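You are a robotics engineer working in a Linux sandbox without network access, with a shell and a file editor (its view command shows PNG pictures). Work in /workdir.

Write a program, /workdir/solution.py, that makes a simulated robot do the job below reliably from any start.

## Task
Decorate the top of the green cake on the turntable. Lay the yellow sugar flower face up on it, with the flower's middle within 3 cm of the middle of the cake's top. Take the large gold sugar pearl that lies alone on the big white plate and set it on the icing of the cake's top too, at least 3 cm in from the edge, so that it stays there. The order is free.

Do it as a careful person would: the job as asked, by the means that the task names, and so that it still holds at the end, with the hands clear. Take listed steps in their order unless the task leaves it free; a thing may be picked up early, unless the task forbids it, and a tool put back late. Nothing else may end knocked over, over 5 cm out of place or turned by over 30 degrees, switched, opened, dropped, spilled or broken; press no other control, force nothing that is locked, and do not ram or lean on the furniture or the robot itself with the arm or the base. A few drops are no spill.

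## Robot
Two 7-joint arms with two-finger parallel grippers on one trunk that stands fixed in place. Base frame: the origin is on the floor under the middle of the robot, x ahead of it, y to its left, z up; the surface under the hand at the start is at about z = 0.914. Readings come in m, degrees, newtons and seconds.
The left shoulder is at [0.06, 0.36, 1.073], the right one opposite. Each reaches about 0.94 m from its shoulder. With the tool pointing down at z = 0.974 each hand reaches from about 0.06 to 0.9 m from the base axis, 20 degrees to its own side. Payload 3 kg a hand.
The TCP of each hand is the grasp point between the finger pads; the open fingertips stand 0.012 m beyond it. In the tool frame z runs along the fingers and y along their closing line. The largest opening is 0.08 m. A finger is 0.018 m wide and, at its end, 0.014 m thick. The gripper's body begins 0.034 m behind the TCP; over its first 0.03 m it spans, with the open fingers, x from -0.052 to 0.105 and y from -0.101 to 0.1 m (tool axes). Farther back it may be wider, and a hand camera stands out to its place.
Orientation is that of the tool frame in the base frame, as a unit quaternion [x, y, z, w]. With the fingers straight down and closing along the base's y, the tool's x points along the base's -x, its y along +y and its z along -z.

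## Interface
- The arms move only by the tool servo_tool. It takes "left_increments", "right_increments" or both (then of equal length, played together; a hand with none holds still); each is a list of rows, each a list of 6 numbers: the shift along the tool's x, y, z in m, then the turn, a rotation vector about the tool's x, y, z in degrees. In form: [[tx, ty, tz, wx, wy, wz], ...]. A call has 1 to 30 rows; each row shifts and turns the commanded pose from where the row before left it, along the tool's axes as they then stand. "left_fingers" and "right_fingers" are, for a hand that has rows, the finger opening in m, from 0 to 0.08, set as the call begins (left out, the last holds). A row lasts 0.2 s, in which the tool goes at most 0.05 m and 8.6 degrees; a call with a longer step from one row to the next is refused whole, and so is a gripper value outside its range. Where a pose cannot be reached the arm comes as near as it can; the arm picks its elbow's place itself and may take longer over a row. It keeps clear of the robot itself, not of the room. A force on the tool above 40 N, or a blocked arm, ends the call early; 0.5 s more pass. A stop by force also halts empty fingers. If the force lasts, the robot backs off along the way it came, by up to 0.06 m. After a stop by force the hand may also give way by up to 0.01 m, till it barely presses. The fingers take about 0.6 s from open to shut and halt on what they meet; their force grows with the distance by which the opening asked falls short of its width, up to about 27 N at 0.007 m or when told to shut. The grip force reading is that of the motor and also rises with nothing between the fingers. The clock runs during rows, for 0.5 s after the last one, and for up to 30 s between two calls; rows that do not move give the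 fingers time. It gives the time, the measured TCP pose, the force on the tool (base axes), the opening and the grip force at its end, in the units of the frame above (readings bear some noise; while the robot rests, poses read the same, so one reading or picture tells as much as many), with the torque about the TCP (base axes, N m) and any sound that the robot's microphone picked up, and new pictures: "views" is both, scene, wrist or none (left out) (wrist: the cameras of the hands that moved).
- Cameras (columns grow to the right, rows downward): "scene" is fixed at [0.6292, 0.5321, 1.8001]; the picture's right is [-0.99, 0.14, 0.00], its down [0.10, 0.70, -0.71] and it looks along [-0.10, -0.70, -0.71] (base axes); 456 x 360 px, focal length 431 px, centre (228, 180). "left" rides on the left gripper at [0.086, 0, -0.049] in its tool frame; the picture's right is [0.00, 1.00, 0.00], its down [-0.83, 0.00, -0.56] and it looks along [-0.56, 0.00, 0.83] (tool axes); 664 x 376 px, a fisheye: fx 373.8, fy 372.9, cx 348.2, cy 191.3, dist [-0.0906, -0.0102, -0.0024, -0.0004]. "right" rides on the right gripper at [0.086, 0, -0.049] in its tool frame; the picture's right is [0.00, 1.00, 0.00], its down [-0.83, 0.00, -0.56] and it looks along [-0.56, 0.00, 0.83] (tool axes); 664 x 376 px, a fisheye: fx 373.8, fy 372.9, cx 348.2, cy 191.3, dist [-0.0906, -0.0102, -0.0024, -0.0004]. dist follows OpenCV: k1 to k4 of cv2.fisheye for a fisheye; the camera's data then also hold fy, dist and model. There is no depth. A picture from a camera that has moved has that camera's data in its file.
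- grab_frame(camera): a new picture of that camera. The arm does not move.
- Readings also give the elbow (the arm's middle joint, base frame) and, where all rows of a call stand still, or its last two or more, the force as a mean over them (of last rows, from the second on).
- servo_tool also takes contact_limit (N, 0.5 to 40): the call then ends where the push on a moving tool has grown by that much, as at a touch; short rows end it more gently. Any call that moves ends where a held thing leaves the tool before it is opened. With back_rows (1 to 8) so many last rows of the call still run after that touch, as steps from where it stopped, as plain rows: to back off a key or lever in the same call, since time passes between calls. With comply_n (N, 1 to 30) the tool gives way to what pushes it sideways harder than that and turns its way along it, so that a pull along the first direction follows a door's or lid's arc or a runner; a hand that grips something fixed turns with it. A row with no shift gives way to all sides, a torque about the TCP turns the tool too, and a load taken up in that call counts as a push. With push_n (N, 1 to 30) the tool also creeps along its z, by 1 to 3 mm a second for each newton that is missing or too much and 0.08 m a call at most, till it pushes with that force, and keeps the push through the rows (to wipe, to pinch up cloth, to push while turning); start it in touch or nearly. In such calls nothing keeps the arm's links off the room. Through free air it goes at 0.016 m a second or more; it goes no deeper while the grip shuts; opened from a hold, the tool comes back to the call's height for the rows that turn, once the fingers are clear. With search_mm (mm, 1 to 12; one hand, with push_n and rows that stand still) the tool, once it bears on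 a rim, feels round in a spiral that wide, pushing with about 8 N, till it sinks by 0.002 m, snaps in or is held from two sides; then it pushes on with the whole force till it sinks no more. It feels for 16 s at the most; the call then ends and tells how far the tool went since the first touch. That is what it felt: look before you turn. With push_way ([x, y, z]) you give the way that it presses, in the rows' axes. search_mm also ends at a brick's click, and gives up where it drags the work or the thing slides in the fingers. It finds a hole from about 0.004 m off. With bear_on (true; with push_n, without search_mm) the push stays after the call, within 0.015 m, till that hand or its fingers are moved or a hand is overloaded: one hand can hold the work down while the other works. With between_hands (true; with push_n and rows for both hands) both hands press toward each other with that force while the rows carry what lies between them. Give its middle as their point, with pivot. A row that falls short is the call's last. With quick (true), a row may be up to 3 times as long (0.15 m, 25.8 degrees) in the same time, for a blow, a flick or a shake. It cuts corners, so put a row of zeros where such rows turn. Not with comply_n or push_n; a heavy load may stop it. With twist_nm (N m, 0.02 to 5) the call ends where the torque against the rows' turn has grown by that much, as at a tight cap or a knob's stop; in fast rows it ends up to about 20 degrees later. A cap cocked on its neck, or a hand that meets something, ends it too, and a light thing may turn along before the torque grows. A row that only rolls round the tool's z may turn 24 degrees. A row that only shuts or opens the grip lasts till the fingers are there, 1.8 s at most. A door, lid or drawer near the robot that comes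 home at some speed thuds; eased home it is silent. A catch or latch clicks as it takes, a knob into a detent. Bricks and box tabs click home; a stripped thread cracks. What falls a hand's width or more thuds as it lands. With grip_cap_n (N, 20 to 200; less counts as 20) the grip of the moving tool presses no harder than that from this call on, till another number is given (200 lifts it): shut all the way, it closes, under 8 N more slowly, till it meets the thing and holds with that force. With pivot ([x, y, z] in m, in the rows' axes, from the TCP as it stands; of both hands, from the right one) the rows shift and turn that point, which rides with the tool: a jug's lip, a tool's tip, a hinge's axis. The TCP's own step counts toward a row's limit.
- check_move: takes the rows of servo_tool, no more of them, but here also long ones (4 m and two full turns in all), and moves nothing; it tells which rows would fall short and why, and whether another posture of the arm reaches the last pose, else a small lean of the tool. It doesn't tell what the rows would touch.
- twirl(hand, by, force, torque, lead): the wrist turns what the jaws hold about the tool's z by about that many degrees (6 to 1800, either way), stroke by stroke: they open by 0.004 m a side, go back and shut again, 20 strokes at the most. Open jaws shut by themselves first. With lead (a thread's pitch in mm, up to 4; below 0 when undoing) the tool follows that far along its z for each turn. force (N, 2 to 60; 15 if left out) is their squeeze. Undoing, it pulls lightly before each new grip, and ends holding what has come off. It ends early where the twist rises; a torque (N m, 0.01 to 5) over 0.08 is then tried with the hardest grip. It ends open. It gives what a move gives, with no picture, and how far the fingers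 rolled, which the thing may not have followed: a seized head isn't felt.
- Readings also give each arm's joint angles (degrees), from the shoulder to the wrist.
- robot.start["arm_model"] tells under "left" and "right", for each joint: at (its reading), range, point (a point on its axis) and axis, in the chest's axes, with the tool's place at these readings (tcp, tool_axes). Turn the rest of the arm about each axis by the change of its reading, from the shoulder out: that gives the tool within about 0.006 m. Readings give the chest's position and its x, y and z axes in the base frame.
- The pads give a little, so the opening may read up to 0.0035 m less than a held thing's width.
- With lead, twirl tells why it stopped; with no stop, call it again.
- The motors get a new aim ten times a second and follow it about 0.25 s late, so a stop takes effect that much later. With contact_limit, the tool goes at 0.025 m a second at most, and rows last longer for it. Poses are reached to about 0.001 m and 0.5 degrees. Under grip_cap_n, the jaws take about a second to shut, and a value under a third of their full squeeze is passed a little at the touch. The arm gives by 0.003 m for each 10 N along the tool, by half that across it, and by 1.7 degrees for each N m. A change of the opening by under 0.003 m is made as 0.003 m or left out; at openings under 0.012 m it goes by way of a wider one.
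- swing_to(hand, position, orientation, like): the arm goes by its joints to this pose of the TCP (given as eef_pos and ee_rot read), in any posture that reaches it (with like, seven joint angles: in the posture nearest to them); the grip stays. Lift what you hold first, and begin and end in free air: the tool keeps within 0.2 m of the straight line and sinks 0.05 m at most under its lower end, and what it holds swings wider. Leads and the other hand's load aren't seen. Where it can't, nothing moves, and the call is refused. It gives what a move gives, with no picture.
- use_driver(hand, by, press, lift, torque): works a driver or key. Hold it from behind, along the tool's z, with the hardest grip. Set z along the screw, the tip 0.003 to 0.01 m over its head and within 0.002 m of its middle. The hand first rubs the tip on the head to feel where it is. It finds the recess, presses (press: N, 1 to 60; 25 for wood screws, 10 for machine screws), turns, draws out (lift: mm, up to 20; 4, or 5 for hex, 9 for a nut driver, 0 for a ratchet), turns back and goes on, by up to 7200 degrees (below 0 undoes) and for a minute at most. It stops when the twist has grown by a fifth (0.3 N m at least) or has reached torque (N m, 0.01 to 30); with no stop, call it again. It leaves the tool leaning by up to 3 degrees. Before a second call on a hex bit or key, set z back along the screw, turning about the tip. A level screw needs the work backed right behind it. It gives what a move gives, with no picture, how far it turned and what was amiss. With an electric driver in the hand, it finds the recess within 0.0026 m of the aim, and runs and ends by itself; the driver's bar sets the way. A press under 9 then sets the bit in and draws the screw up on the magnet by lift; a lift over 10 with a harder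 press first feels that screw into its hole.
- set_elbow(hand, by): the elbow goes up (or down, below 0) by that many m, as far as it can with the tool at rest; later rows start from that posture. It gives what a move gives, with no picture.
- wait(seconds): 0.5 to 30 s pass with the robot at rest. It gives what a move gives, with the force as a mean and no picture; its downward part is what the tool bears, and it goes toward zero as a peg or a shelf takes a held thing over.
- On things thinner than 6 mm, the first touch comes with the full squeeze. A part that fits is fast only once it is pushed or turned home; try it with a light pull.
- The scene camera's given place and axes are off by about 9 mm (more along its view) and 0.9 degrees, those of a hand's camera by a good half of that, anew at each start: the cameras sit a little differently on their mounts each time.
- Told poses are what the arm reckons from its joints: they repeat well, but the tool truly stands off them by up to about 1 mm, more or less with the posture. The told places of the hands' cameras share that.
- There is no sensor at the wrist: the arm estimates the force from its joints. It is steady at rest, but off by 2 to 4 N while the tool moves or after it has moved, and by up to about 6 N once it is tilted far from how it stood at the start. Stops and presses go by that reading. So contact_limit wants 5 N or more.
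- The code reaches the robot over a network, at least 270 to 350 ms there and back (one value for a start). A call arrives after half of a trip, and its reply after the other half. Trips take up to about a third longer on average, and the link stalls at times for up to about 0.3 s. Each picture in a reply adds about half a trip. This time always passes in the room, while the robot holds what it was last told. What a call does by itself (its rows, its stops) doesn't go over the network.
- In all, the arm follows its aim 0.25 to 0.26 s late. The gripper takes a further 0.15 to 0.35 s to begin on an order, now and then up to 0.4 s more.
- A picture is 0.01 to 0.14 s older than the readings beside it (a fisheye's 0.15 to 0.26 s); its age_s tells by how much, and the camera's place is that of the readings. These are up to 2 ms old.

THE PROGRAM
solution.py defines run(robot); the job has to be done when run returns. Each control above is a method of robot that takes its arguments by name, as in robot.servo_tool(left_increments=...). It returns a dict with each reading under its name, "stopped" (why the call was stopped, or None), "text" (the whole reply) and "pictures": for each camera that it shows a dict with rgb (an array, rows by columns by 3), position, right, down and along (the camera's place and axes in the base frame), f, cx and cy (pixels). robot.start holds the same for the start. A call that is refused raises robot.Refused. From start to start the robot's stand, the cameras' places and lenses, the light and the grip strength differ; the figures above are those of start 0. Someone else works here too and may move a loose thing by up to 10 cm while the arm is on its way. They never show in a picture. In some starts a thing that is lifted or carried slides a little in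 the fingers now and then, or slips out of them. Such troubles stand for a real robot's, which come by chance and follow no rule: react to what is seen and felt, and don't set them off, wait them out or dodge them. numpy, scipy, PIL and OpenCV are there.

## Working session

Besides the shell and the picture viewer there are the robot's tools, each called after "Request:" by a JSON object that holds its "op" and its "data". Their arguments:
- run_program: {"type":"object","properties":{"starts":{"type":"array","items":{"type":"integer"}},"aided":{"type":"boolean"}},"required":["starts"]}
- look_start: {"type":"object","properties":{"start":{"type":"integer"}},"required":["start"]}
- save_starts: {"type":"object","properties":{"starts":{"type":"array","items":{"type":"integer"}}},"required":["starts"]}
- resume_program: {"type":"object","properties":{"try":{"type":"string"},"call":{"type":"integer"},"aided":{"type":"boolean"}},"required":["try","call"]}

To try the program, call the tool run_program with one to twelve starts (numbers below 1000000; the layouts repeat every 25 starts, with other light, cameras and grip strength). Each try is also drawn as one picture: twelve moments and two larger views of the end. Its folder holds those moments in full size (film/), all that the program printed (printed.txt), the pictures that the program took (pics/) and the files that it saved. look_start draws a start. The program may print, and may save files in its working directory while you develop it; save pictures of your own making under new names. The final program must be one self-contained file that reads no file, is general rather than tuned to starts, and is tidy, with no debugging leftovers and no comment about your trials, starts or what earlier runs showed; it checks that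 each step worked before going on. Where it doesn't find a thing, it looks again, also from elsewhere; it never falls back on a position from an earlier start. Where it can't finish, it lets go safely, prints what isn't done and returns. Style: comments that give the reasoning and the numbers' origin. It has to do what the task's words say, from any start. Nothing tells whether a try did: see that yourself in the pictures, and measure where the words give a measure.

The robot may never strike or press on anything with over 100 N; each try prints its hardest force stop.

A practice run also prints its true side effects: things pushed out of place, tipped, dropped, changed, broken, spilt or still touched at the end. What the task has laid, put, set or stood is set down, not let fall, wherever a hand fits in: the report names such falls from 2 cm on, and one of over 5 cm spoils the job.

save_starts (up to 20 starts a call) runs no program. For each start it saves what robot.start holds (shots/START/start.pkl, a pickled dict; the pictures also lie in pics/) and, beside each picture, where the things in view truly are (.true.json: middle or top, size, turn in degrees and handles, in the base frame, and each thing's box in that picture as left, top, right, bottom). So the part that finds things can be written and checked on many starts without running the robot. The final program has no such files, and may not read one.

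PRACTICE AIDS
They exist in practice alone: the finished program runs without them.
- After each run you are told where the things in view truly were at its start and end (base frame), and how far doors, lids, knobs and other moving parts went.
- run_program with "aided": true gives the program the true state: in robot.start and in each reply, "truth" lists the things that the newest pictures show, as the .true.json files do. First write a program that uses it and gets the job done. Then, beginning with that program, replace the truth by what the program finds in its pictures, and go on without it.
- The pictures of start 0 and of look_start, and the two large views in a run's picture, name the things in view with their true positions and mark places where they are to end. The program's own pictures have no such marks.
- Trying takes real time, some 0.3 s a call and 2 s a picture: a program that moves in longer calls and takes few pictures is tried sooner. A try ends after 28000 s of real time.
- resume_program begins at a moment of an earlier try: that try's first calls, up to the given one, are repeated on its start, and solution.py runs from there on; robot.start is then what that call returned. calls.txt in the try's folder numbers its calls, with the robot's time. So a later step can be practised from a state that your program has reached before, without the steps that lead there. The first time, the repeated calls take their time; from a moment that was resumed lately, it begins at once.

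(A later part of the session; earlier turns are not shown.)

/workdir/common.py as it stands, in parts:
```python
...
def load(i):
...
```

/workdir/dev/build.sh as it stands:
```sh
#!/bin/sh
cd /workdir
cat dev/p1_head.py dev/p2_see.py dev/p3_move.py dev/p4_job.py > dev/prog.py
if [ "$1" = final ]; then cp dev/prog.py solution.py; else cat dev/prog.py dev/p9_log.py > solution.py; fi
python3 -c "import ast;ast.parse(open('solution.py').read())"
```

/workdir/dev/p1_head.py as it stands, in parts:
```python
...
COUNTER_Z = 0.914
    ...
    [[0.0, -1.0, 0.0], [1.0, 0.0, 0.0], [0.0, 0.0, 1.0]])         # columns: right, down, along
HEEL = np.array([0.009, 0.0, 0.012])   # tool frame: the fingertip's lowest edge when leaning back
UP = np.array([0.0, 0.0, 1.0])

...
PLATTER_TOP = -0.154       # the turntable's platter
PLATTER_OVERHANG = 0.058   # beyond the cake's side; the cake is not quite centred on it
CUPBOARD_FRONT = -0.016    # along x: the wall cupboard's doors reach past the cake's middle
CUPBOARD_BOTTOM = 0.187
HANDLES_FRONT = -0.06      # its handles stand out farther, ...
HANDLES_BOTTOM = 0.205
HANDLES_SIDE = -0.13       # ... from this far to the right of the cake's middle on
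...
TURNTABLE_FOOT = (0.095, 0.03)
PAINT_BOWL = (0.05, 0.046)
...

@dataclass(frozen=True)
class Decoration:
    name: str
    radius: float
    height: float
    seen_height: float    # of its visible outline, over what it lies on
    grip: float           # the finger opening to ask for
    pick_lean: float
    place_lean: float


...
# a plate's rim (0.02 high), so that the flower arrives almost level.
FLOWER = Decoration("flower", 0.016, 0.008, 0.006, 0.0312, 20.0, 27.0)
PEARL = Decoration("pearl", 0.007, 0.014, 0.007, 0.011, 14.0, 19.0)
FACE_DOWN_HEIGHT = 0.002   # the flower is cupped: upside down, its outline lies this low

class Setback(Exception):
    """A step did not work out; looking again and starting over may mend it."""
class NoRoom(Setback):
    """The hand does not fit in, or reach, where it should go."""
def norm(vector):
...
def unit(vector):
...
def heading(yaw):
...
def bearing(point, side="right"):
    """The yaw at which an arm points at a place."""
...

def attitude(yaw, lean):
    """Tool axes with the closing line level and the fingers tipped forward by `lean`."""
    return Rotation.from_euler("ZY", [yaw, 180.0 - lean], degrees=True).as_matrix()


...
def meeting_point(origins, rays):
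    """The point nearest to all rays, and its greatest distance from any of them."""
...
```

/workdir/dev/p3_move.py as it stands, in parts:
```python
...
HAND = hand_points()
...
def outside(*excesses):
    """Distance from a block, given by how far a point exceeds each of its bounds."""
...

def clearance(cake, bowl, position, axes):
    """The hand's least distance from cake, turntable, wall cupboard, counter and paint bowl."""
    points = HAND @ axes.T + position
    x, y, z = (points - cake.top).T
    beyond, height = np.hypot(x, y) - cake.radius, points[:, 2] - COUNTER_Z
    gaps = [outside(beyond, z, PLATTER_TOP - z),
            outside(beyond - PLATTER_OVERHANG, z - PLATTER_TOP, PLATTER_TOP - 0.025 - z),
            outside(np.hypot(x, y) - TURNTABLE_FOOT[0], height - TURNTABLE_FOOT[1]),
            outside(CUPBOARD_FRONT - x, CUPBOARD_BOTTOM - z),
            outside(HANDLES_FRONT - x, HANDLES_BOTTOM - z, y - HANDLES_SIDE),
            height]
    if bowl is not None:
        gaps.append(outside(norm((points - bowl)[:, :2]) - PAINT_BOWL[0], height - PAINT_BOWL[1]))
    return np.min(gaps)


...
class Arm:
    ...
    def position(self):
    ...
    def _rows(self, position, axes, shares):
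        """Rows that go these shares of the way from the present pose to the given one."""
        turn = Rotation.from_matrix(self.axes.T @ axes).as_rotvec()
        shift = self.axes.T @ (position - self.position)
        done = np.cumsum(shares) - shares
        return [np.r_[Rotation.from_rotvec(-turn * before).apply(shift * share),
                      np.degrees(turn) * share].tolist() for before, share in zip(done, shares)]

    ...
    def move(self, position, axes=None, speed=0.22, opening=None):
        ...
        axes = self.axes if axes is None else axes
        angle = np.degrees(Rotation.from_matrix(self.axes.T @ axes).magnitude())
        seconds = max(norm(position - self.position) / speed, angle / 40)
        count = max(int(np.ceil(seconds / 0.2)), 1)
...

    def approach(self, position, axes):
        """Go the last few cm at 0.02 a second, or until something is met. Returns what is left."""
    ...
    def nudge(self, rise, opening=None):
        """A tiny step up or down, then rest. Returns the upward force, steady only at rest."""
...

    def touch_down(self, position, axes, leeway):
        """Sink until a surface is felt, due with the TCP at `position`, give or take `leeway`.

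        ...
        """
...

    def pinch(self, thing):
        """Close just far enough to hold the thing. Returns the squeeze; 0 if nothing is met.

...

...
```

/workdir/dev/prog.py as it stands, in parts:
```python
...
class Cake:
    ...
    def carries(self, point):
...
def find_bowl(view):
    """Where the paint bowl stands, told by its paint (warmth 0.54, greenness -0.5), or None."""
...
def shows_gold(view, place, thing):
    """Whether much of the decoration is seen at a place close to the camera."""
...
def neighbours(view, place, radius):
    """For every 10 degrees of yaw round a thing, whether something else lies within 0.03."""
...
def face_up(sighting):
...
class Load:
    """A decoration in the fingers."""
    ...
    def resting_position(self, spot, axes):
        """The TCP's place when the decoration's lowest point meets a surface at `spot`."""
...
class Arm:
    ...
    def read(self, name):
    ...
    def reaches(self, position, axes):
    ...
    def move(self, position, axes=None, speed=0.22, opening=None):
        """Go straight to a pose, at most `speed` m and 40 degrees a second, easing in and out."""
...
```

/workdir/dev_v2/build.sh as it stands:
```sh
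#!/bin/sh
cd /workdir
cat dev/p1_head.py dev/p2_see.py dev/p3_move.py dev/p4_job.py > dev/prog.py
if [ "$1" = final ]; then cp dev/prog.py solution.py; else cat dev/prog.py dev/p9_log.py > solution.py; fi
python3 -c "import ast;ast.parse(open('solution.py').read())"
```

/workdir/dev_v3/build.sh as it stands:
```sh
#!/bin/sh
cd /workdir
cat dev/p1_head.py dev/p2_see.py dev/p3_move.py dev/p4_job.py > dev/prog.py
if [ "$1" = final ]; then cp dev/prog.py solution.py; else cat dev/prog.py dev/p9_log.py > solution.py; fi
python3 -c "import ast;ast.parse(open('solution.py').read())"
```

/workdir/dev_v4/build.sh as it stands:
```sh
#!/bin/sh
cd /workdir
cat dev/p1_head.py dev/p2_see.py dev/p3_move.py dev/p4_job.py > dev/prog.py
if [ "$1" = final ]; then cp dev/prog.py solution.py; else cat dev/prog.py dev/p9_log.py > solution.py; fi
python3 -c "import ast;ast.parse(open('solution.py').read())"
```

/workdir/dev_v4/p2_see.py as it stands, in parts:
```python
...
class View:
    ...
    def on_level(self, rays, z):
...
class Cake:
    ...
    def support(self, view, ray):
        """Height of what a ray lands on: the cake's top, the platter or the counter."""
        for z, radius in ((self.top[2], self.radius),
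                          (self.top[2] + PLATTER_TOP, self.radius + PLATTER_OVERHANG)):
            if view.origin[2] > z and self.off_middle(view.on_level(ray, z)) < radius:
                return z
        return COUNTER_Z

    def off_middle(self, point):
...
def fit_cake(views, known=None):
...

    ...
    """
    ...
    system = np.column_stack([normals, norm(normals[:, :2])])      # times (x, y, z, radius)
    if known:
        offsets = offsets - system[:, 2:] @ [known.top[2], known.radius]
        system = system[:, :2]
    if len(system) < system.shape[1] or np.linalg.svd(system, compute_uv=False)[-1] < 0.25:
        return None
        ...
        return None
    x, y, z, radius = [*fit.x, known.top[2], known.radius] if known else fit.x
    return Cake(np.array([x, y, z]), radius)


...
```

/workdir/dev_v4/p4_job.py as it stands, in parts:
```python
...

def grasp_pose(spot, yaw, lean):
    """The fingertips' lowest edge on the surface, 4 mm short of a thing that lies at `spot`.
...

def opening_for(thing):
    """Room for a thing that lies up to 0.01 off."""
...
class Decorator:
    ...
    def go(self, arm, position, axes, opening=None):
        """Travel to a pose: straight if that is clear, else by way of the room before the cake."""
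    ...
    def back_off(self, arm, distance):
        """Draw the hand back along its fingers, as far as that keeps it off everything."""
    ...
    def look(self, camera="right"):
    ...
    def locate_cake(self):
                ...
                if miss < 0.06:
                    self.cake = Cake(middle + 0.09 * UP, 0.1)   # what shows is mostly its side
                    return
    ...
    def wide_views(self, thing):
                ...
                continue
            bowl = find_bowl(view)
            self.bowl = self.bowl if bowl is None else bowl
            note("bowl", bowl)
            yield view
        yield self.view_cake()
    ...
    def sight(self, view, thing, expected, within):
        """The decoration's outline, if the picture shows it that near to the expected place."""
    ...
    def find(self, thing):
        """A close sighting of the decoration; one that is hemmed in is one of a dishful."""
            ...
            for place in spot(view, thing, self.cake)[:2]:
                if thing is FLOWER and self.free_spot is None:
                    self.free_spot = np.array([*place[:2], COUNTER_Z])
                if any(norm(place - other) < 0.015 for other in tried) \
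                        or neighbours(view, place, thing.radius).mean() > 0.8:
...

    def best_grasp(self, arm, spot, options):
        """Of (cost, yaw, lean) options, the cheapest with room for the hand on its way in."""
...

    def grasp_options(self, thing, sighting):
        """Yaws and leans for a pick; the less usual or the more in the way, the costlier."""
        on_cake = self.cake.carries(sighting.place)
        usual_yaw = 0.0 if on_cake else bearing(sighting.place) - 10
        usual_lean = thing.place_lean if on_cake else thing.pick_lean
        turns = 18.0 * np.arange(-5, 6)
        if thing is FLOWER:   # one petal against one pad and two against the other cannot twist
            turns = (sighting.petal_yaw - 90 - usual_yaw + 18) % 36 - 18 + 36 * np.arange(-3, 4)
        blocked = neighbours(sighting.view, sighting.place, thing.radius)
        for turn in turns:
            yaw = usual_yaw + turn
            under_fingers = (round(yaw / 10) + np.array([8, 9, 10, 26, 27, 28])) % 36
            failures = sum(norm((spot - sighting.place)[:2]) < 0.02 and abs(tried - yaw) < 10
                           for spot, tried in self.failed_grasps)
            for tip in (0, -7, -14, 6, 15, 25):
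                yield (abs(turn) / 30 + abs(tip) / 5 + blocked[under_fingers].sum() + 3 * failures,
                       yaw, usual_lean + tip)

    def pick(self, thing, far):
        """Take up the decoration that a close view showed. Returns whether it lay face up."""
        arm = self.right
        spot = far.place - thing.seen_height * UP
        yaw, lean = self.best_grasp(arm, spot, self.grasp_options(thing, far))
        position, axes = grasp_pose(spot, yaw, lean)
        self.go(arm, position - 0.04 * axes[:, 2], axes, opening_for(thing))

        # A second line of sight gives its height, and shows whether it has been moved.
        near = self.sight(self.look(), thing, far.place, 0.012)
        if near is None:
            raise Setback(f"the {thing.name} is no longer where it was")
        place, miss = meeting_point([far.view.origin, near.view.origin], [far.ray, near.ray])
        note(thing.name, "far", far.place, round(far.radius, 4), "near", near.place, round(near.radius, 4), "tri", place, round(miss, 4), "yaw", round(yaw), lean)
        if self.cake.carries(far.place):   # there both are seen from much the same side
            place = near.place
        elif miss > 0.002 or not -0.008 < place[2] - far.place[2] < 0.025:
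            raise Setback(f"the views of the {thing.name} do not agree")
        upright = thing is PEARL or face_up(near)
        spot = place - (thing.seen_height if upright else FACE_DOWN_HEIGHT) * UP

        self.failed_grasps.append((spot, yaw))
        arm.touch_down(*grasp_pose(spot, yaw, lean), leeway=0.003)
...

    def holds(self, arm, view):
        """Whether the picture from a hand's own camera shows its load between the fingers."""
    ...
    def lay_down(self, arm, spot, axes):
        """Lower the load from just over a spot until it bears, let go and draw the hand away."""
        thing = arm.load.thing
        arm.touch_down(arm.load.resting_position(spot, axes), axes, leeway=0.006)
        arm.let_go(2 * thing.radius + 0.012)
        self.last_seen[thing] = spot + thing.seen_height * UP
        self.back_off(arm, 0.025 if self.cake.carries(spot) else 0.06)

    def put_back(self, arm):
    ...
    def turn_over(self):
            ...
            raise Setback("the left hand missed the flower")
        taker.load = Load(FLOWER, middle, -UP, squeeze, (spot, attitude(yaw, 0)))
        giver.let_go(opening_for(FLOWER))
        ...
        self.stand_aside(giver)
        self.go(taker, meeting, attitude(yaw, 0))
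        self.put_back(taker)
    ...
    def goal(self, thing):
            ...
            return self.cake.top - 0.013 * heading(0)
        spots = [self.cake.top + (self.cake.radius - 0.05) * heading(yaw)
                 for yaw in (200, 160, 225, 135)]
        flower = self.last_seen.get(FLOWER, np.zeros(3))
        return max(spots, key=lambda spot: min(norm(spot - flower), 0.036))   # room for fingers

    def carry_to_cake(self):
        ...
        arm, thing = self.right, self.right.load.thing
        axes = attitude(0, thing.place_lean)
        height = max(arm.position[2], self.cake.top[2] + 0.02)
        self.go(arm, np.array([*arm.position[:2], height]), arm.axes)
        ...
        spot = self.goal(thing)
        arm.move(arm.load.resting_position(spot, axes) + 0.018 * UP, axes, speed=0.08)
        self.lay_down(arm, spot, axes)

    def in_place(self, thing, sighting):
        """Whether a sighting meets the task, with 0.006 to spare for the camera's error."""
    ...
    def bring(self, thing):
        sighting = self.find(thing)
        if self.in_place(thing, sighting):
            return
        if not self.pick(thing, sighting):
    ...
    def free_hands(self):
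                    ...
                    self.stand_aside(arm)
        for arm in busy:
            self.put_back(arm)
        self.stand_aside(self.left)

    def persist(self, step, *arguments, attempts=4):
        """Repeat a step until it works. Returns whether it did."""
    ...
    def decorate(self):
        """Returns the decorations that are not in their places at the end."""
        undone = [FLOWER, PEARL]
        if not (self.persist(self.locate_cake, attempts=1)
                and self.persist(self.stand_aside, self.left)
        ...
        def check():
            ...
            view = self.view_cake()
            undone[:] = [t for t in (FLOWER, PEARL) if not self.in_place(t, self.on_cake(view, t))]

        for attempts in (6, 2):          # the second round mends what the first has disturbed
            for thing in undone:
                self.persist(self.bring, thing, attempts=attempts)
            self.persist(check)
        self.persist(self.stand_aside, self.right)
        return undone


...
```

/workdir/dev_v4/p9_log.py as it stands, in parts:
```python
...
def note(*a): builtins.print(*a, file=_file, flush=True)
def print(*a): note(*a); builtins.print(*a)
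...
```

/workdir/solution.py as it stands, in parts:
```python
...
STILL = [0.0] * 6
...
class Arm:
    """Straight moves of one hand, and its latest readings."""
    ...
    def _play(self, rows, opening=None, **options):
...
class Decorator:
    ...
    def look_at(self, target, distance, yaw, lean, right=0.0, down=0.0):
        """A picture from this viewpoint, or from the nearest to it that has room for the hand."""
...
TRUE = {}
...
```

```bash
cd /workdir && python3 - <<'E'
import glob,re,pickle,numpy as np
for r in sorted(glob.glob('runs/0*/log.txt')):
    L=open(r).read().split('\n'); last={}; out=[]
    for l in L:
        m=re.search(r'TRUTH (.*?) \((\[.*?\]), (.*?),',l)
        if m:
            p=np.array(eval(m[2])); n=m[1]
            if n in last and abs(last[n][2]-p[2])<0.004 and np.linalg.norm(last[n]-p)>0.015 and p[2]<1.21: out.append(f'{n[-6:]} {last[n]}+{np.round(p-last[n],3)}')
            last[n]=p
    if out: print(r[5:-8],*out)
s=pickle.load(open('shots/1/start.pkl','rb'))
print([ (j['at'],j['range']) for j in (s['arm_model']['right']['joints'] if 'joints' in s['arm_model']['right'] else [])] or s['arm_model']['right'])
E
```

```text
011_start6 flower [ 0.54  -0.1    0.918]+[-0.03  -0.073  0.   ]
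011_start9 flower [ 0.54  -0.1    0.918]+[-0.08   0.003  0.   ]
013_start1 flower [ 0.49  -0.1    0.918]+[-0.037  0.025  0.   ]
014_start0 flower [ 0.54  -0.1    0.918]+[-0.057  0.037  0.   ]
016_start3 flower [ 0.54  -0.1    0.918]+[-0.06   0.039  0.   ]
019_start1 flower [ 0.49  -0.1    0.918]+[ 0.071 -0.03   0.   ]
019_start26 flower [ 0.49  -0.1    0.918]+[-0.019 -0.011  0.   ]
019_start28 flower [ 0.54  -0.1    0.918]+[ 0.098 -0.004  0.   ]
019_start6 flower [ 0.826 -0.148  1.201]+[ 0.025 -0.053  0.   ]
{'at': [17.4, -21.49, 8.63, 85.47, 3.53, 115.72, 27.02], 'range': [[-164.0, 164.0], [-99.0, 99.0], [-164.0, 164.0], [6.0, 174.0], [-164.0, 164.0], [-33.0, 179.0], [-209.0, 119.0]], 'point': [[0.06, -0.36, 0.0], [0.06, -0.36, 0.0], [-0.0505, -0.3946, 0.294], [0.0182, -0.3601, 0.3239], [0.2923, -0.215, 0.565], [0.2923, -0.215, 0.565], [0.3708, -0.175, 0.458]], 'axis': [[0.0, 0.0, 1.0], [-0.299, 0.9542, 0.0], [-0.3496, -0.1096, 0.9305], [-0.4289, 0.9017, -0.055], [0.8027, 0.4083, 0.4346], [-0.4536, 0.8912, 0.0006], [0.0003, 0.0008, -1.0]], 'slides': [False, False, False, False, False, False, False], 'tcp': [0.3708, -0.175, 0.358], 'tool_axes': [[-1.0, 0.0008, -0.0003], [0.0008, 1.0, 0.0008], [0.0003, 0.0008, -1.0]]}
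```

```bash
cd /workdir && python3 - <<'E'
def sub(s,a,b,n=1):
    assert s.count(a)>=1,a
    if n==1: assert s.count(a)==1,a
    return s.replace(a,b)
p='dev/p1_head.py'; s=open(p).read()
s=sub(s,'''HEEL = np.array([0.009, 0.0, 0.012])   # tool frame: the fingertip's lowest edge when leaning back
''','''FINGER_HALF_WIDTH, FINGERTIP = 0.009, 0.012                      # along the tool's x and z
''')
s=sub(s,'0.0312, 20.0','0.0314, 20.0')
s=sub(s,'''def attitude(yaw, lean):
    """Tool axes with the closing line level and the fingers tipped forward by `lean`."""
    return Rotation.from_euler("ZY", [yaw, 180.0 - lean], degrees=True).as_matrix()
''','''def attitude(yaw, lean, rolled=False):
    """Tool axes with the closing line level and the fingers tipped forward by `lean`.

    The camera hangs behind and under the hand; `rolled` by half a turn, it rides in front on top.
    """
    angles = [yaw, 180.0 - lean, 180.0 * rolled]
    return Rotation.from_euler("ZYZ", angles, degrees=True).as_matrix()
''')
open(p,'w').write(s)

p='dev/p2_see.py'; s=open(p).read()
s=sub(s,'''    radius: float

    def support''','''    radius: float
    home: np.ndarray     # the same when first measured; turntable and cupboard are placed by it

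    def support''')
s=sub(s,'''        for z, radius in ((self.top[2], self.radius),
                          (self.top[2] + PLATTER_TOP, self.radius + PLATTER_OVERHANG)):
            if view.origin[2] > z and self.off_middle(view.on_level(ray, z)) < radius:
                return z
''','''        for top, radius in ((self.top, self.radius),
                            (self.home + PLATTER_TOP * UP, self.radius + PLATTER_OVERHANG)):
            if view.origin[2] > top[2] and norm(view.on_level(ray, top[2]) - top) < radius:
                return top[2]
''')
s=sub(s,'''    x, y, z, radius = [*fit.x, known.top[2], known.radius] if known else fit.x
    return Cake(np.array([x, y, z]), radius)
''','''    if known:
        return Cake(np.r_[fit.x, known.top[2]], known.radius, known.home)
    return Cake(fit.x[:3], fit.x[3], fit.x[:3])
''')
open(p,'w').write(s)

p='dev/p3_move.py'; s=open(p).read()
a=s.index('def clearance('); b=s.index('@dataclass\nclass Load')
s=s[:a]+'''def clearance(cake, posts, position, axes):
    """The hand's least distance from counter, wall cupboard, turntable, cake and other things.

    `posts` stand for those: upright cylinders, each given by the middle of its top and its radius.
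    """
    points = HAND @ axes.T + position
    x, y, z = (points - cake.home).T
    gaps = [points[:, 2] - COUNTER_Z,
            outside(CUPBOARD_FRONT - x, CUPBOARD_BOTTOM - z),
            outside(HANDLES_FRONT - x, HANDLES_BOTTOM - z, y - HANDLES_SIDE),
            outside(np.hypot(x, y) - cake.radius - PLATTER_OVERHANG,
                    z - PLATTER_TOP, PLATTER_TOP - 0.025 - z),
            outside(np.hypot(x, y) - TURNTABLE_FOOT[0],
                    points[:, 2] - COUNTER_Z - TURNTABLE_FOOT[1])]
    for top, radius in [(cake.top, cake.radius), *posts]:
        gaps.append(outside(norm((points - top)[:, :2]) - radius, points[:, 2] - top[2]))
    return np.min(gaps)


def turn_between(start, end):
    """The rotation vector from one attitude to another, in the axes of the first.

    The wrist cannot roll through a yaw of -100, so a wide turn may have to go the long way round.
    """
    turn = Rotation.from_matrix(start.T @ end).as_rotvec()
    first, last = ((np.degrees(np.arctan2(-axes[0, 1], axes[1, 1])) + 100) % 360
                   for axes in (start, end))
    if np.degrees(norm(turn)) > 135 and (start @ turn)[2] * (last - first) < 0:
        turn *= 1 - 2 * np.pi / norm(turn)
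    return turn


def between(start, end, share):
    """The pose a share of the straight way from one pose to another."""
    turn = Rotation.from_rotvec(share * turn_between(start[1], end[1]))
    return start[0] + share * (end[0] - start[0]), start[1] @ turn.as_matrix()


'''+s[b:]
s=sub(s,'''        turn = Rotation.from_matrix(self.axes.T @ axes).as_rotvec()
        shift''','''        turn = turn_between(self.axes, axes)
        shift''')
s=sub(s,'''        angle = np.degrees(Rotation.from_matrix(self.axes.T @ axes).magnitude())
''','''        angle = np.degrees(norm(turn_between(self.axes, axes)))
''')
a=s.index('    def touch_down('); b=s.index('    def pinch(')
s=s[:a]+'''    def touch_down(self, position, axes, soft):
        """Sink until a surface is felt, due with the TCP at `position`, give or take 0.004.

        On a hard surface steps of 0.7 mm add up to 2 N each, by the arm's give, and the readings
        scatter by 0.5 N. So the touch ends at about 3 N, and is then eased. The `soft` cake gives
        by 3 mm for a newton, too much to be felt surely; there the measured height ends it, too.
        """
        if self.approach(position + 0.0055 * UP, axes) > 0.006:
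            raise Setback("the hand met something on its way down")
        if self.reply["stopped"]:
            self.nudge(0.004)
        forces = []
        while len(forces) < 3 or (push := forces[-1] - np.median(forces[-7:-1])) < 1.8:
            if soft and self.position[2] < position[2] + 0.0005:
                note("touch", round(1000 * (self.position[2] - position[2]), 1), [0.0] + forces)
                return
            if self.position[2] < position[2] - 0.008 or len(forces) > 30:
                raise Setback("no surface was felt where it was due")
            forces.append(self.nudge(-0.0007))
        note("touch", round(1000 * (self.position[2] - position[2]), 1), forces)
        self.nudge(0.0002 + 0.0003 * push)

'''+s[b:]
open(p,'w').write(s)
E
grep -n "HEEL\|self.bowl\|leeway" dev/p4_job.py
```

```text
9:    return spot - 0.004 * heading(yaw) - axes @ HEEL, axes
24:        self.bowl = None
32:        return clearance(self.cake, self.bowl, position, axes)
133:            self.bowl = self.bowl if bowl is None else bowl
253:        arm.touch_down(*grasp_pose(spot, yaw, lean), leeway=0.003)
254:        spot[2] = (arm.position + arm.axes @ HEEL)[2]
272:        arm.touch_down(arm.load.resting_position(spot, axes), axes, leeway=0.006)
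295:        middle = (HEEL[2] - FLOWER.height / 2 - 0.001) * UP
```

```bash
cd /workdir && python3 - <<'E'
def sub(s,a,b):
    assert s.count(a)==1,(s.count(a),a)
    return s.replace(a,b)
def cut(s,a,b,new):
    i=s.index(a); j=s.index(b,i); return s[:i]+new+s[j:]
p='dev/p4_job.py'; s=open(p).read()
s=cut(s,'def grasp_pose(','def opening_for','''def grasp_pose(spot, axes):
    """The fingertips' lowest edge on the surface, the pads beside a thing that lies at `spot`.

    That is the deepest hold there is on such low things. It is centred a few mm in from that edge.
    """
    low_side = -np.sign(axes[2, 0])
    edge = axes @ [low_side * FINGER_HALF_WIDTH, 0.0, FINGERTIP]
    hold = edge - axes @ [low_side * 0.006, 0.0, 0.004]
    return spot - [hold[0], hold[1], edge[2]], axes


''')
s=sub(s,'''        self.bowl = None
''','''        self.posts = {}           # what the hands have to clear: name -> (top, radius)
''')
s=sub(s,"clearance(self.cake, self.bowl, position, axes)","clearance(self.cake, self.posts.values(), position, axes)")
s=sub(s,"self.cake = Cake(middle + 0.09 * UP, 0.1)   # what shows is mostly its side","top = middle + 0.09 * UP   # what shows is mostly its side\n                    self.cake = Cake(top, 0.1, top)")
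s=sub(s,'''            bowl = find_bowl(view)
            self.bowl = self.bowl if bowl is None else bowl
            note("bowl", bowl)
''','''            if (bowl := find_bowl(view)) is not None:
                self.posts["bowl"] = np.r_[bowl[:2], COUNTER_Z + PAINT_BOWL[1]], PAINT_BOWL[0]
            if self.free_spot is None and (flowers := spot(view, FLOWER, self.cake)):
                self.free_spot = np.r_[flowers[0][:2], COUNTER_Z]
''')
s=sub(s,'''                if thing is FLOWER and self.free_spot is None:
                    self.free_spot = np.array([*place[:2], COUNTER_Z])
''','')
s=cut(s,'    def best_grasp(','    def holds(','''    def grasp_options(self, thing, sighting):
        """Attitudes for a pick, with costs: the less usual or the more in the way, the higher."""
        on_cake = self.cake.carries(sighting.place)
        usual_yaw = 0.0 if on_cake else bearing(sighting.place) - 10
        usual_lean = thing.place_lean if on_cake else thing.pick_lean
        turns = 18.0 * np.arange(-5, 6)
        if thing is FLOWER:   # one petal against one pad and two against the other cannot twist
            turns = (sighting.petal_yaw - 90 - usual_yaw + 18) % 36 - 18 + 36 * np.arange(-3, 4)
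        blocked = neighbours(sighting.view, sighting.place, thing.radius)
        for turn in turns:
            yaw = usual_yaw + turn
            under_fingers = (round(yaw / 10) + np.array([8, 9, 10, 26, 27, 28])) % 36
            cost = abs(turn) / 30 + blocked[under_fingers].sum()
            for tip in (0, -6, -12, 6, 15, 25):
                yield cost + abs(tip) / 5, attitude(yaw, usual_lean + tip)
            # Far in under the cupboard the hand has to lean more than the camera under it allows.
            if on_cake and abs(yaw) < 40:
                for lean in (ROLLED_LEAN, 38, 43):
                    yield cost + lean / 20, attitude(yaw, lean, rolled=True)

    def best_grasp(self, thing, sighting):
        """The cheapest pose for a pick that has room for the hand on its way in."""
        spot = sighting.place - thing.seen_height * UP
        roomy = []
        for cost, axes in self.grasp_options(thing, sighting):
            position, _ = grasp_pose(spot, axes)
            room = min(self.room(position - back * axes[:, 2], axes) for back in (0, 0.02, 0.04))
            failures = sum(norm(position - other) < 0.02 and norm(turn_between(axes, tried)) < 0.2
                           for other, tried in self.failed_grasps)
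            if room > 0.004:
                roomy.append((cost + max(0.015 - room, 0) / 0.0015 + 3 * failures, position, axes))
        for _, position, axes in sorted(roomy, key=lambda option: option[0])[:8]:
            if self.right.reaches(position, axes):
                return position, axes
        raise NoRoom(f"the hand cannot get at the {thing.name}")

    def pick(self, thing, far):
        """Take up the decoration that a close view showed. Returns whether it lay face up."""
        arm, on_cake = self.right, self.cake.carries(far.place)
        position, axes = self.best_grasp(thing, far)
        self.go(arm, position - 0.04 * axes[:, 2], axes, opening_for(thing))

        # A second line of sight gives its height, and shows whether it has been moved.
        view, near, place = self.look(), far, far.place
        if unit(place - view.origin)[2] < -0.3:   # else it is seen edge on
            near = self.sight(view, thing, far.place, 0.012)
            if near is None:
                raise Setback(f"the {thing.name} is no longer where it was")
            place, miss = meeting_point([far.view.origin, view.origin], [far.ray, near.ray])
            note(thing.name, "far", far.place, round(far.radius, 4), "near", near.place, round(near.radius, 4), "tri", place, round(miss, 4), Rotation.from_matrix(axes).as_euler("ZYZ", degrees=True).round())
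            if on_cake:   # its height is known there, and both lines may run much the same way
                place = near.place
            elif miss > 0.002 or not -0.008 < place[2] - far.place[2] < 0.025:
                raise Setback(f"the views of the {thing.name} do not agree")
        upright = thing is PEARL or face_up(near)
        spot = place - (thing.seen_height if upright else FACE_DOWN_HEIGHT) * UP

        position, _ = grasp_pose(spot, axes)
        self.failed_grasps.append((position, axes))
        arm.touch_down(position, axes, soft=on_cake)
        spot[2] += arm.position[2] - position[2]
        middle = spot + thing.height / 2 * UP
        squeeze = shows_gold(self.look(), middle, thing) and arm.pinch(thing)
        if not squeeze:
            raise Setback(f"the fingers missed the {thing.name}")
        self.failed_grasps.pop()
        arm.load = Load(thing, arm.axes.T @ (middle - arm.position), arm.axes.T @ UP, squeeze,
                        (spot, axes))
        self.back_off(arm, 0.06)
        return upright

''')
s=sub(s,'''        thing = arm.load.thing
        arm.touch_down(arm.load.resting_position(spot, axes), axes, leeway=0.006)
''','''        thing, on_cake = arm.load.thing, self.cake.carries(spot)
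        arm.touch_down(arm.load.resting_position(spot, axes), axes, soft=on_cake)
''')
s=sub(s,"0.025 if self.cake.carries(spot) else 0.06","0.025 if on_cake else 0.06")
s=sub(s,'''        middle = (HEEL[2] - FLOWER.height / 2 - 0.001) * UP
        position = meeting - taking @ middle
        spot = self.free_spot
        yaw, _ = self.best_grasp(taker, spot, [(abs(turn) / 30, bearing(spot, "left") + turn, 0)
                                               for turn in range(-75, 76, 15)])

        self.go(giver, np.array([*meeting[:2] - [0, 0.08], meeting[2]]), giver.axes)
''','''        middle = (FINGERTIP - FLOWER.height / 2 - 0.001) * UP
        position = meeting - taking @ middle
        laying = attitude(bearing(self.free_spot, "left"), 0)

        self.go(giver, meeting - 0.08 * heading(90), attitude(0, FLOWER.pick_lean))
''')
s=sub(s,"(spot, attitude(yaw, 0)))","(self.free_spot, laying))")
s=sub(s,"self.go(taker, meeting, attitude(yaw, 0))","self.go(taker, meeting, laying)")
s=sub(s,'''        spots = [self.cake.top + (self.cake.radius - 0.05) * heading(yaw)
                 for yaw in (200, 160, 225, 135)]
        flower = self.last_seen.get(FLOWER, np.zeros(3))
        return max(spots, key=lambda spot: min(norm(spot - flower), 0.036))   # room for fingers
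''','''        spots = [self.cake.top + (self.cake.radius - 0.05) * heading(yaw)
                 for yaw in (205, 155, 235, 125)]
        flower = self.last_seen.get(FLOWER, np.zeros(3))
        return max(spots, key=lambda spot: min(norm(spot - flower), 0.036))   # room for fingers
''')
s=sub(s,'''        axes = attitude(0, thing.place_lean)
        height''','''        rolled = arm.axes[2, 0] > 0
        axes = attitude(0, ROLLED_LEAN if rolled else thing.place_lean, rolled)
        height''')
s=sub(s,'''        arm.move(arm.load.resting_position(spot, axes) + 0.018 * UP, axes, speed=0.08)
''','''        position = arm.load.resting_position(spot, axes) + 0.018 * UP
        if self.room(position, axes) < 0.005:
            raise NoRoom("the hand does not fit in over the cake")
        arm.move(position, axes, speed=0.08)
''')
s=sub(s,'''        sighting = self.find(thing)
        if self.in_place(thing, sighting):
''','''        self.posts.pop(thing.name, None)
        for other, place in self.last_seen.items():
            if other is not thing and self.cake.carries(place):
                self.posts[other.name] = place + other.height / 2 * UP, other.radius
        sighting = self.find(thing)
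        if self.in_place(thing, sighting):
''')
s=sub(s,'''        for arm in busy:
            self.put_back(arm)
''','''        for arm in busy:
            self.back_off(arm, 0.04)   # it may be pressing on something
            self.put_back(arm)
''')
s=sub(s,'''        undone = [FLOWER, PEARL]
''','''        order = [PEARL, FLOWER]   # the flower's place is the narrower, so nothing should follow it
        undone = list(order)
''')
s=sub(s,"for t in (FLOWER, PEARL) if","for t in order if")
s=sub(s,"for attempts in (6, 2):          # the second round mends what the first has disturbed","for attempts in (6, 4, 2):       # later rounds mend what has been disturbed meanwhile")
s=sub(s,'''            self.persist(check)
''','''            self.persist(check)
            if not undone:
                break
''')
open(p,'w').write(s)
p='dev/p1_head.py'; s=open(p).read()
s=sub(s,'FACE_DOWN_HEIGHT = ','ROLLED_LEAN = 33.0         # with the camera on top; the hand\'s body then still clears the pearl\nFACE_DOWN_HEIGHT = ')
open(p,'w').write(s)
E
sh dev/build.sh
cat > dev/cakemap.py <<'E'
import sys; sys.path.insert(0,'dev'); import numpy as np, prog as P
t=np.array([0.835,-0.147,1.196]); cake=P.Cake(t,0.101,t)
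posts=[(t+[-0.046,-0.0215,0.014],0.007)]
for x in np.arange(0.09,-0.091,-0.015):
    row=[]
    for y in np.arange(0.09,-0.091,-0.03):
        if np.hypot(x,y)>0.091: row.append('          '); continue
        best=(99,)
        for yaw in range(-96,100,36):
          for cost,lean,ro in [(abs(tp)/5,27+tp,False) for tp in (0,-6,-12,6,15,25)]+[(l/20,l,True) for l in (33,38,43) if abs(yaw)<40]:
                p,a=P.grasp_pose(cake.top+[x,y,0],P.attitude(yaw,lean,ro))
                r=min(P.clearance(cake,posts,p-b*a[:,2],a) for b in (0,0.02,0.04))
                sc=cost+abs(yaw)/30+max(0.015-r,0)/0.0015
                if r>0.004 and sc<best[0]: best=(sc,yaw,lean,ro,r)
        row.append(f'{best[4]*1000:2.0f}/{best[1]}/{best[2]}{"R" if best[3] else ""}'.rjust(10) if best[0]<99 else '    --    ')
    print(f'{x:6.3f}',*row)
for th,l,ro in((P.FLOWER,27,0),(P.FLOWER,33,1)):
    p,a=P.grasp_pose(t+[-0.013,0,0],P.attitude(0,l,ro)); print(P.clearance(cake,posts,p,a),P.clearance(cake,posts,p+[0,0,.018],a))
for a,b in ((P.attitude(0,22),P.attitude(12,38,True)),(P.attitude(0,22),P.attitude(-24,38,True)),(P.attitude(30,43,True),P.attitude(0,22)),(P.attitude(0,33,True),P.attitude(20,0)),(P.attitude(0,33,True),P.attitude(-25,34))):
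    print(np.degrees(a@P.turn_between(a,b)).round())
E
python3 dev/cakemap.py
```

```text
 0.090                                      --                                     
 0.075                         6/12/43R   6/12/43R   6/12/43R                      
 0.060              9/12/43R   9/12/43R   9/12/43R   9/12/43R   9/12/43R           
 0.045             13/12/38R  13/12/38R  13/12/38R  11/12/38R   9/12/43R           
 0.030             13/12/38R  11/12/38R   8/12/33R   6/12/33R   9/12/33R           
 0.015             14/-24/33  8/-24/38R  8/-24/38R   7/12/33R  13/12/33R           
 0.000  14/-24/27  14/-24/27  14/-24/27  12/-24/27  14/12/33R  14/12/33R  13/12/38R
-0.015              15/12/27   15/12/27   15/12/27  14/-24/27  12/-24/27           
-0.030              15/12/27  11/-24/27   9/-60/27     --      12/-24/27           
-0.045              15/12/27  14/-24/27  11/-60/27    5/12/27  15/-60/21           
-0.060              15/12/27  15/-24/27  13/-24/27   11/12/27   14/12/27           
-0.075                         15/12/27   15/12/27   15/12/27                      
-0.090                                    15/12/27                                 
0.015147110911202244 0.02251860927041577
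0.014245437226814801 0.023325549208655684
[-95. -10. 165.]
[-79.  17. 137.]
[ 109.   29. -171.]
[  46.    8. -154.]
[ 110.  -24. -166.]
```

```bash
cd /workdir && cat > /tmp/exp.py <<'E'

_n=[0]
def face_up(s):
    return TRUE['yellow sugar flower']['tilt']<90 and _n[0]>0
_to=Decorator.turn_over
def _turn(self):
    _n[0]+=1; _to(self)
Decorator.turn_over=_turn
_pk=Decorator.pick
def _pick(self,thing,far):
    if not self.cake.carries(far.place): self.look_at(far.place,0.125,bearing(far.place),-15)
    if _n[0]>1: raise SystemExit
    return _pk(self,thing,far)
Decorator.pick=_pick
_br=Decorator.bring
def _bring(self,thing):
    if thing is FLOWER:
        _br(self,thing); raise SystemExit
Decorator.bring=_bring
_pi=Arm.pinch
def _pinch(self,thing):
    if self.side=='right': return _pi(self,thing)
    for o in (0.0354,0.0344,0.0334,0.0324,0.0314):
        self._play([STILL],o+0.005); self._play([STILL],o); g=[]
        for _ in range(4): self._play([STILL]); g.append(self.read('grasp_force'))
        print(o,self.read('width'),g,self.reply['right_grasp_force'])
        if np.mean(g)>0.7: return np.mean(g)
    return 0.0
Arm.pinch=_pinch
_r3=run
def run(robot):
    try: _r3(robot)
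    except SystemExit: pass
E
sh dev/build.sh; cat /tmp/exp.py >> solution.py
```

```text
(no output)
```

Request:
{"op": "run_program", "data": {"starts": [2,20,23], "aided": true}}

```text
start 2: the program ran to its end; ended at 214 s after 166 calls; force stops 0; side effects: none; picture: runs/020_start2/film.png
truly, at the start (base frame, m): yellow sugar flower middle [0.54, -0.05, 0.918], turned -90.0 degrees; cake top top [0.835, -0.097, 1.197], turned -90.0 degrees; large gold pearl middle [0.51, 0.16, 0.927], turned -90.0 degrees
truly, at the end (base frame, m): yellow sugar flower middle [0.825, -0.097, 1.201], turned -127.0 degrees; cake top top [0.836, -0.097, 1.197], turned -93.0 degrees; green cake middle [0.836, -0.097, 1.122], turned -93.0 degrees; cake board middle [0.833, -0.099, 1.045], turned -93.0 degrees; turntable platter middle [0.831, -0.105, 1.037], turned to -2.9 degrees (shut 0.0, open 360.0); cake turntable middle [0.831, -0.105, 0.968], turned -90.0 degrees; third wall cupboard cupboard door middle [0.83, -0.089, 1.746], turned to 0.0 degrees (shut 0.0, open 94.0); small paint bowl middle [0.678, 0.079, 0.937], turned -90.0 degrees; pink icing comb middle [0.63, -0.2, 0.915], turned -90.0 degrees
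truly, parts that move: wide black brush bristles turns from 0 (shut) to 55 (open) degrees: 0.4 at the start, 0.4 to 0.4 on the way, 0.4 at the end; turntable platter turns from 0 (shut) to 360 (open) degrees: 0 at the start, -2.9 to 0 on the way, -2.9 at the end; wooden paint brush bristles turns from 0 (shut) to 55 (open) degrees: 0.3 at the start, 0.3 to 0.3 on the way, 0.3 at the end; top tool cabinet drawer slides from 0 (shut) to 475 (open) mm: 0 at the start, 0 to 0 on the way, 0 at the end; fine red brush bristles turns from 0 (shut) to 55 (open) degrees: 0.3 at the start, 0.3 to 0.3 on the way, 0.3 at the end; third wall cupboard cupboard door turns from 0 (shut) to 94 (open) degrees: 0 at the start, 0 to 0 on the way, 0 at the end
0.0354 0.0349 [0.2, 0.0, 0.0, 0.1] 1.3
0.0344 0.034 [0.1, 0.0, 0.0, 0.1] 1.1
0.0334 0.0329 [0.1, 0.2, 0.0, 0.0] 1.2
0.0324 0.032 [0.0, 0.1, 0.0, 0.0] 0.8
0.0314 0.031 [0.1, 0.1, 0.1, 0.2] 0.9
Setback: the left hand missed the flower.

start 20: the program ran to its end; ended at 399 s after 340 calls; force stops 0; side effects: none; picture: runs/020_start20/film.png
truly, at the start (base frame, m): yellow sugar flower middle [0.49, -0.1, 0.918], turned -90.0 degrees; cake top top [0.785, -0.147, 1.197], turned -90.0 degrees; large gold pearl middle [0.46, 0.11, 0.927], turned -90.0 degrees; green cake middle [0.785, -0.147, 1.122], turned -90.0 degrees
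truly, at the end (base frame, m): yellow sugar flower middle [0.536, -0.28, 0.919], turned -172.0 degrees; cake top top [0.785, -0.147, 1.197], turned -90.0 degrees
truly, parts that move: wide black brush bristles turns from 0 (shut) to 55 (open) degrees: 0.4 at the start, 0.4 to 0.4 on the way, 0.4 at the end; turntable platter turns from 0 (shut) to 360 (open) degrees: 0 at the start, 0 to 0 on the way, 0 at the end; wooden paint brush bristles turns from 0 (shut) to 55 (open) degrees: 0.3 at the start, 0.3 to 0.3 on the way, 0.3 at the end; fine red brush bristles turns from 0 (shut) to 55 (open) degrees: 0.3 at the start, 0.3 to 0.3 on the way, 0.3 at the end; top tool cabinet drawer slides from 0 (shut) to 475 (open) mm: 0 at the start, 0 to 0 on the way, 0 at the end; third wall cupboard cupboard door turns from 0 (shut) to 94 (open) degrees: 0 at the start, 0 to 0 on the way, 0 at the end
0.0354 0.0351 [0.0, 0.1, 0.1, 0.1] 1.6
0.0344 0.0339 [0.0, 0.1, 0.1, 0.1] 1.6
0.0334 0.033 [0.0, 0.1, 0.0, 0.1] 2.1
0.0324 0.0321 [0.1, 0.0, 0.0, 0.0] 1.2
0.0314 0.0309 [0.0, 0.1, 0.2, 0.0] 0.8
Setback: the left hand missed the flower.
Setback: the flower is not between the fingers.
Setback: the flower is no longer where it was.
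Setback: the flower is no longer where it was.
Setback: the flower is no longer where it was.
Setback: the flower is no longer where it was.
Setback: the flower is no longer where it was.
Setback: the flower is not to be seen.
Setback: the flower is no longer where it was.
Setback: the flower is no longer where it was.
Setback: the flower is no longer where it was.
Setback: the flower is no longer where it was.
Not done: the pearl is not in its place on the cake.
Not done: the flower is not in its place on the cake.

start 23: the program ran to its end; ended at 216 s after 172 calls; force stops 0; side effects: none; picture: runs/020_start23/film.png
truly, at the start (base frame, m): yellow sugar flower middle [0.49, -0.15, 0.918], turned -90.0 degrees; cake top top [0.785, -0.197, 1.197], turned -90.0 degrees; large gold pearl middle [0.46, 0.06, 0.927], turned -90.0 degrees
truly, at the end (base frame, m): yellow sugar flower middle [0.772, -0.195, 1.201], turned -90.0 degrees; cake top top [0.785, -0.197, 1.197], turned -90.0 degrees; large gold pearl middle [0.46, 0.06, 0.927], turned -90.0 degrees; green cake middle [0.785, -0.197, 1.122], turned -90.0 degrees; cake board middle [0.782, -0.199, 1.045], turned -90.0 degrees; turntable platter middle [0.781, -0.205, 1.037], turned to 0.0 degrees (shut 0.0, open 360.0); cake turntable middle [0.781, -0.205, 0.968], turned -90.0 degrees; third wall cupboard cupboard door middle [0.78, -0.189, 1.746], turned to 0.0 degrees (shut 0.0, open 94.0); small paint bowl middle [0.628, -0.021, 0.937], turned -90.0 degrees; pink icing comb middle [0.58, -0.3, 0.915], turned -90.0 degrees
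truly, parts that move: wide black brush bristles turns from 0 (shut) to 55 (open) degrees: 0.4 at the start, 0.4 to 0.4 on the way, 0.4 at the end; wooden paint brush bristles turns from 0 (shut) to 55 (open) degrees: 0.3 at the start, 0.3 to 0.3 on the way, 0.3 at the end; turntable platter turns from 0 (shut) to 360 (open) degrees: 0 at the start, 0 to 0 on the way, 0 at the end; top tool cabinet drawer slides from 0 (shut) to 475 (open) mm: 0 at the start, 0 to 0 on the way, 0 at the end; fine red brush bristles turns from 0 (shut) to 55 (open) degrees: 0.3 at the start, 0.3 to 0.3 on the way, 0.3 at the end; third wall cupboard cupboard door turns from 0 (shut) to 94 (open) degrees: 0 at the start, 0 to 0 on the way, 0 at the end
0.0354 0.035 [0.1, 0.1, 0.1, 0.0] 0.6
0.0344 0.0341 [0.1, 0.1, 0.0, 0.1] 1.1
0.0334 0.0331 [0.1, 0.0, 0.1, 0.0] 0.8
0.0324 0.0322 [0.2, 0.4, 0.5, 0.0] 1.2
0.0314 0.0312 [0.7, 0.5, 0.5, 0.6] 1.3
Setback: the left hand missed the flower.
```

```bash
cd /workdir && sed -n 38,75p runs/020_start2/log.txt | cut -c1-170; echo; grep -n "TRUTH yel\|Setback\|pic\|^flower" runs/020_start20/log.txt | sed -n 14,50p | cut -c1-170
```

```text
   .44 r t=50.7 [0.5398, -0.0492, 0.9329] F=[-0.2, 0.7, 0.4] w=0.052 g=0.1   
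   .45 r t=51.9 [0.5399, -0.049, 0.9317] F=[-0.1, 0.4, 0.3] w=0.052 g=0.1   
   .46 r t=53.1 [0.5399, -0.049, 0.9308] F=[-0.2, 0.3, 0.4] w=0.052 g=0.0   
   .47 r t=54.4 [0.5399, -0.049, 0.9309] F=[-0.3, 0.2, 0.5] w=0.052 g=0.1   
   .48 r t=55.6 [0.5401, -0.0491, 0.9297] F=[-0.4, 0.1, 0.6] w=0.052 g=0.0   
   .49 r t=56.9 [0.5407, -0.0487, 0.9289] F=[-0.4, -0.5, 0.1] w=0.052 g=0.2   
   .50 r t=58.2 [0.5408, -0.0487, 0.9289] F=[0.3, -0.7, 1.9] w=0.0518 g=0.1   
   .51 r t=59.4 [0.5408, -0.0487, 0.9289] F=[0.3, -0.6, 2.1] w=0.0518 g=0.0   
   .52 r t=60.6 [0.5408, -0.0487, 0.9289] F=[-0.2, -1.2, 4.2] w=0.0518 g=0.0   
touch -2.0 [0.4, 0.4, 0.1, 0.4, 0.4, 0.4, 0.3, 0.4, 0.5, 0.6, 0.1, 1.9, 2.1, 4.2]
   .53 r t=61.9 [0.5408, -0.0487, 0.9289] F=[0.2, -0.9, 2.4] w=0.0518 g=0.0   
   pic 12 right
   .55 r t=63.8 [0.5405, -0.0486, 0.9289] F=[-0.4, -0.3, 2.6] w=0.0313 g=1.4 0.0314  
   .56 r t=64.9 [0.5405, -0.0486, 0.9289] F=[-0.4, 0.0, 2.5] w=0.0313 g=1.9   
   .57 r t=65.9 [0.5405, -0.0486, 0.9289] F=[-0.4, -0.1, 2.5] w=0.0313 g=1.1   
   .58 r t=67.1 [0.5405, -0.0486, 0.9289] F=[-0.4, -0.2, 2.5] w=0.0313 g=1.9   
   .59 r t=68.1 [0.5405, -0.0486, 0.9289] F=[-0.4, 0.0, 2.5] w=0.0313 g=2.0   
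pinch flower 0.0314 [1.9, 1.1, 1.9, 2.0]
   .60 r t=70.1 [0.5237, -0.0613, 0.9843] F=[0.6, 0.4, -1.9] w=0.0313 g=0.8   [ 21   1  12 139   2  20  -5]
   .61 r t=72.2 [0.4773, -0.0799, 1.1143] F=[-0.2, 0.6, -1.6] w=0.0313 g=1.4   [ 17 -18  18 136  -8  45  40]
   .62 r t=75.6 [0.4782, -0.0102, 1.1141] F=[-0.2, -3.2, -3.8] w=0.0313 g=1.6   [ 57 -13 -26 146 129  53 -60]
   .63 l t=79.5 [0.4775, 0.1469, 1.1146] F=[1.7, 4.2, -4.5] w=0.052 g=0.0 0.052000000000000005  [ 93 -90 -84 153  -1  24 -84]
   .64 l t=81.8 [0.4768, 0.038, 1.1138] F=[1.5, 3.3, -4.7] w=0.052 g=0.0   [114 -87 -84 149   4   7 -87]
   pic 13 left
   TRUTH yellow sugar flower ([0.477, 0.001, 1.114], 178.0, 91)
   pic 14 right
   pic 15 right
   .68 l t=85.7 [0.4768, 0.0059, 1.1139] F=[1.5, 3.8, -4.5] w=0.052 g=0.0   [120 -87 -84 147   4   2 -87]
   pic 16 left
   pic 17 right
   .71 l t=88.0 [0.4768, 0.0062, 1.1139] F=[1.6, 3.9, -4.4] w=0.04 g=0.1 0.0404  
   .72 l t=89.3 [0.4769, 0.0062, 1.1139] F=[1.6, 3.9, -4.2] w=0.0349 g=0.1 0.0354  
   .73 l t=90.3 [0.4768, 0.0062, 1.1139] F=[1.6, 3.8, -4.5] w=0.0349 g=0.2   
   .74 l t=91.3 [0.4768, 0.0062, 1.1139] F=[1.8, 3.7, -4.4] w=0.0349 g=0.0   
   .75 l t=92.3 [0.4768, 0.0062, 1.1139] F=[1.7, 3.9, -4.4] w=0.0349 g=0.0   
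   .76 l t=93.3 [0.4768, 0.0062, 1.1139] F=[1.7, 3.9, -4.3] w=0.0349 g=0.1   
0.0354 0.0349 [0.2, 0.0, 0.0, 0.1] 1.3
   .77 l t=95.0 [0.4768, 0.0062, 1.1139] F=[1.4, 4.1, -4.3] w=0.0391 g=0.1 0.0394  

31:flower far [ 0.4921 -0.1006  0.92  ] 0.0156 near [ 0.4921 -0.0997  0.92  ] 0.0159 tri [ 0.4915 -0.1005  0.9206] 0.0003 [ 35. 160.   0.]
50:   pic 12 right
62:   pic 13 left
63:   TRUTH yellow sugar flower ([0.428, 0.001, 1.113], -179.0, 89)
64:   pic 14 right
65:   pic 15 right
67:   pic 16 left
68:   TRUTH yellow sugar flower ([0.428, 0.0, 1.113], -179.0, 89)
69:   pic 17 right
70:   TRUTH yellow sugar flower ([0.428, 0.001, 1.113], -179.0, 89)
106:Setback: the left hand missed the flower.
107:   pic 18 right
130:   pic 19 right
131:   TRUTH yellow sugar flower ([0.492, -0.1, 0.918], -90.0, 0)
133:   pic 20 right
135:   pic 21 right
137:   pic 22 right
138:flower far [ 0.494  -0.1009  0.92  ] 0.0155 near [ 0.494  -0.0996  0.92  ] 0.016 tri [ 0.4931 -0.1009  0.921 ] 0.0005 [ 36. 160.   0.]
151:   pic 23 right
161:   pic 24 right
162:   TRUTH yellow sugar flower ([0.536, -0.28, 0.919], -172.0, 11)
163:Setback: the flower is not between the fingers.
164:   pic 25 right
170:   pic 26 right
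172:   pic 27 right
174:   pic 28 right
176:   pic 29 right
177:Setback: the flower is no longer where it was.
182:   pic 30 right
184:   pic 31 right
186:   pic 32 right
188:   pic 33 right
189:Setback: the flower is no longer where it was.
194:   pic 34 right
196:   pic 35 right
198:   pic 36 right
200:   pic 37 right
```

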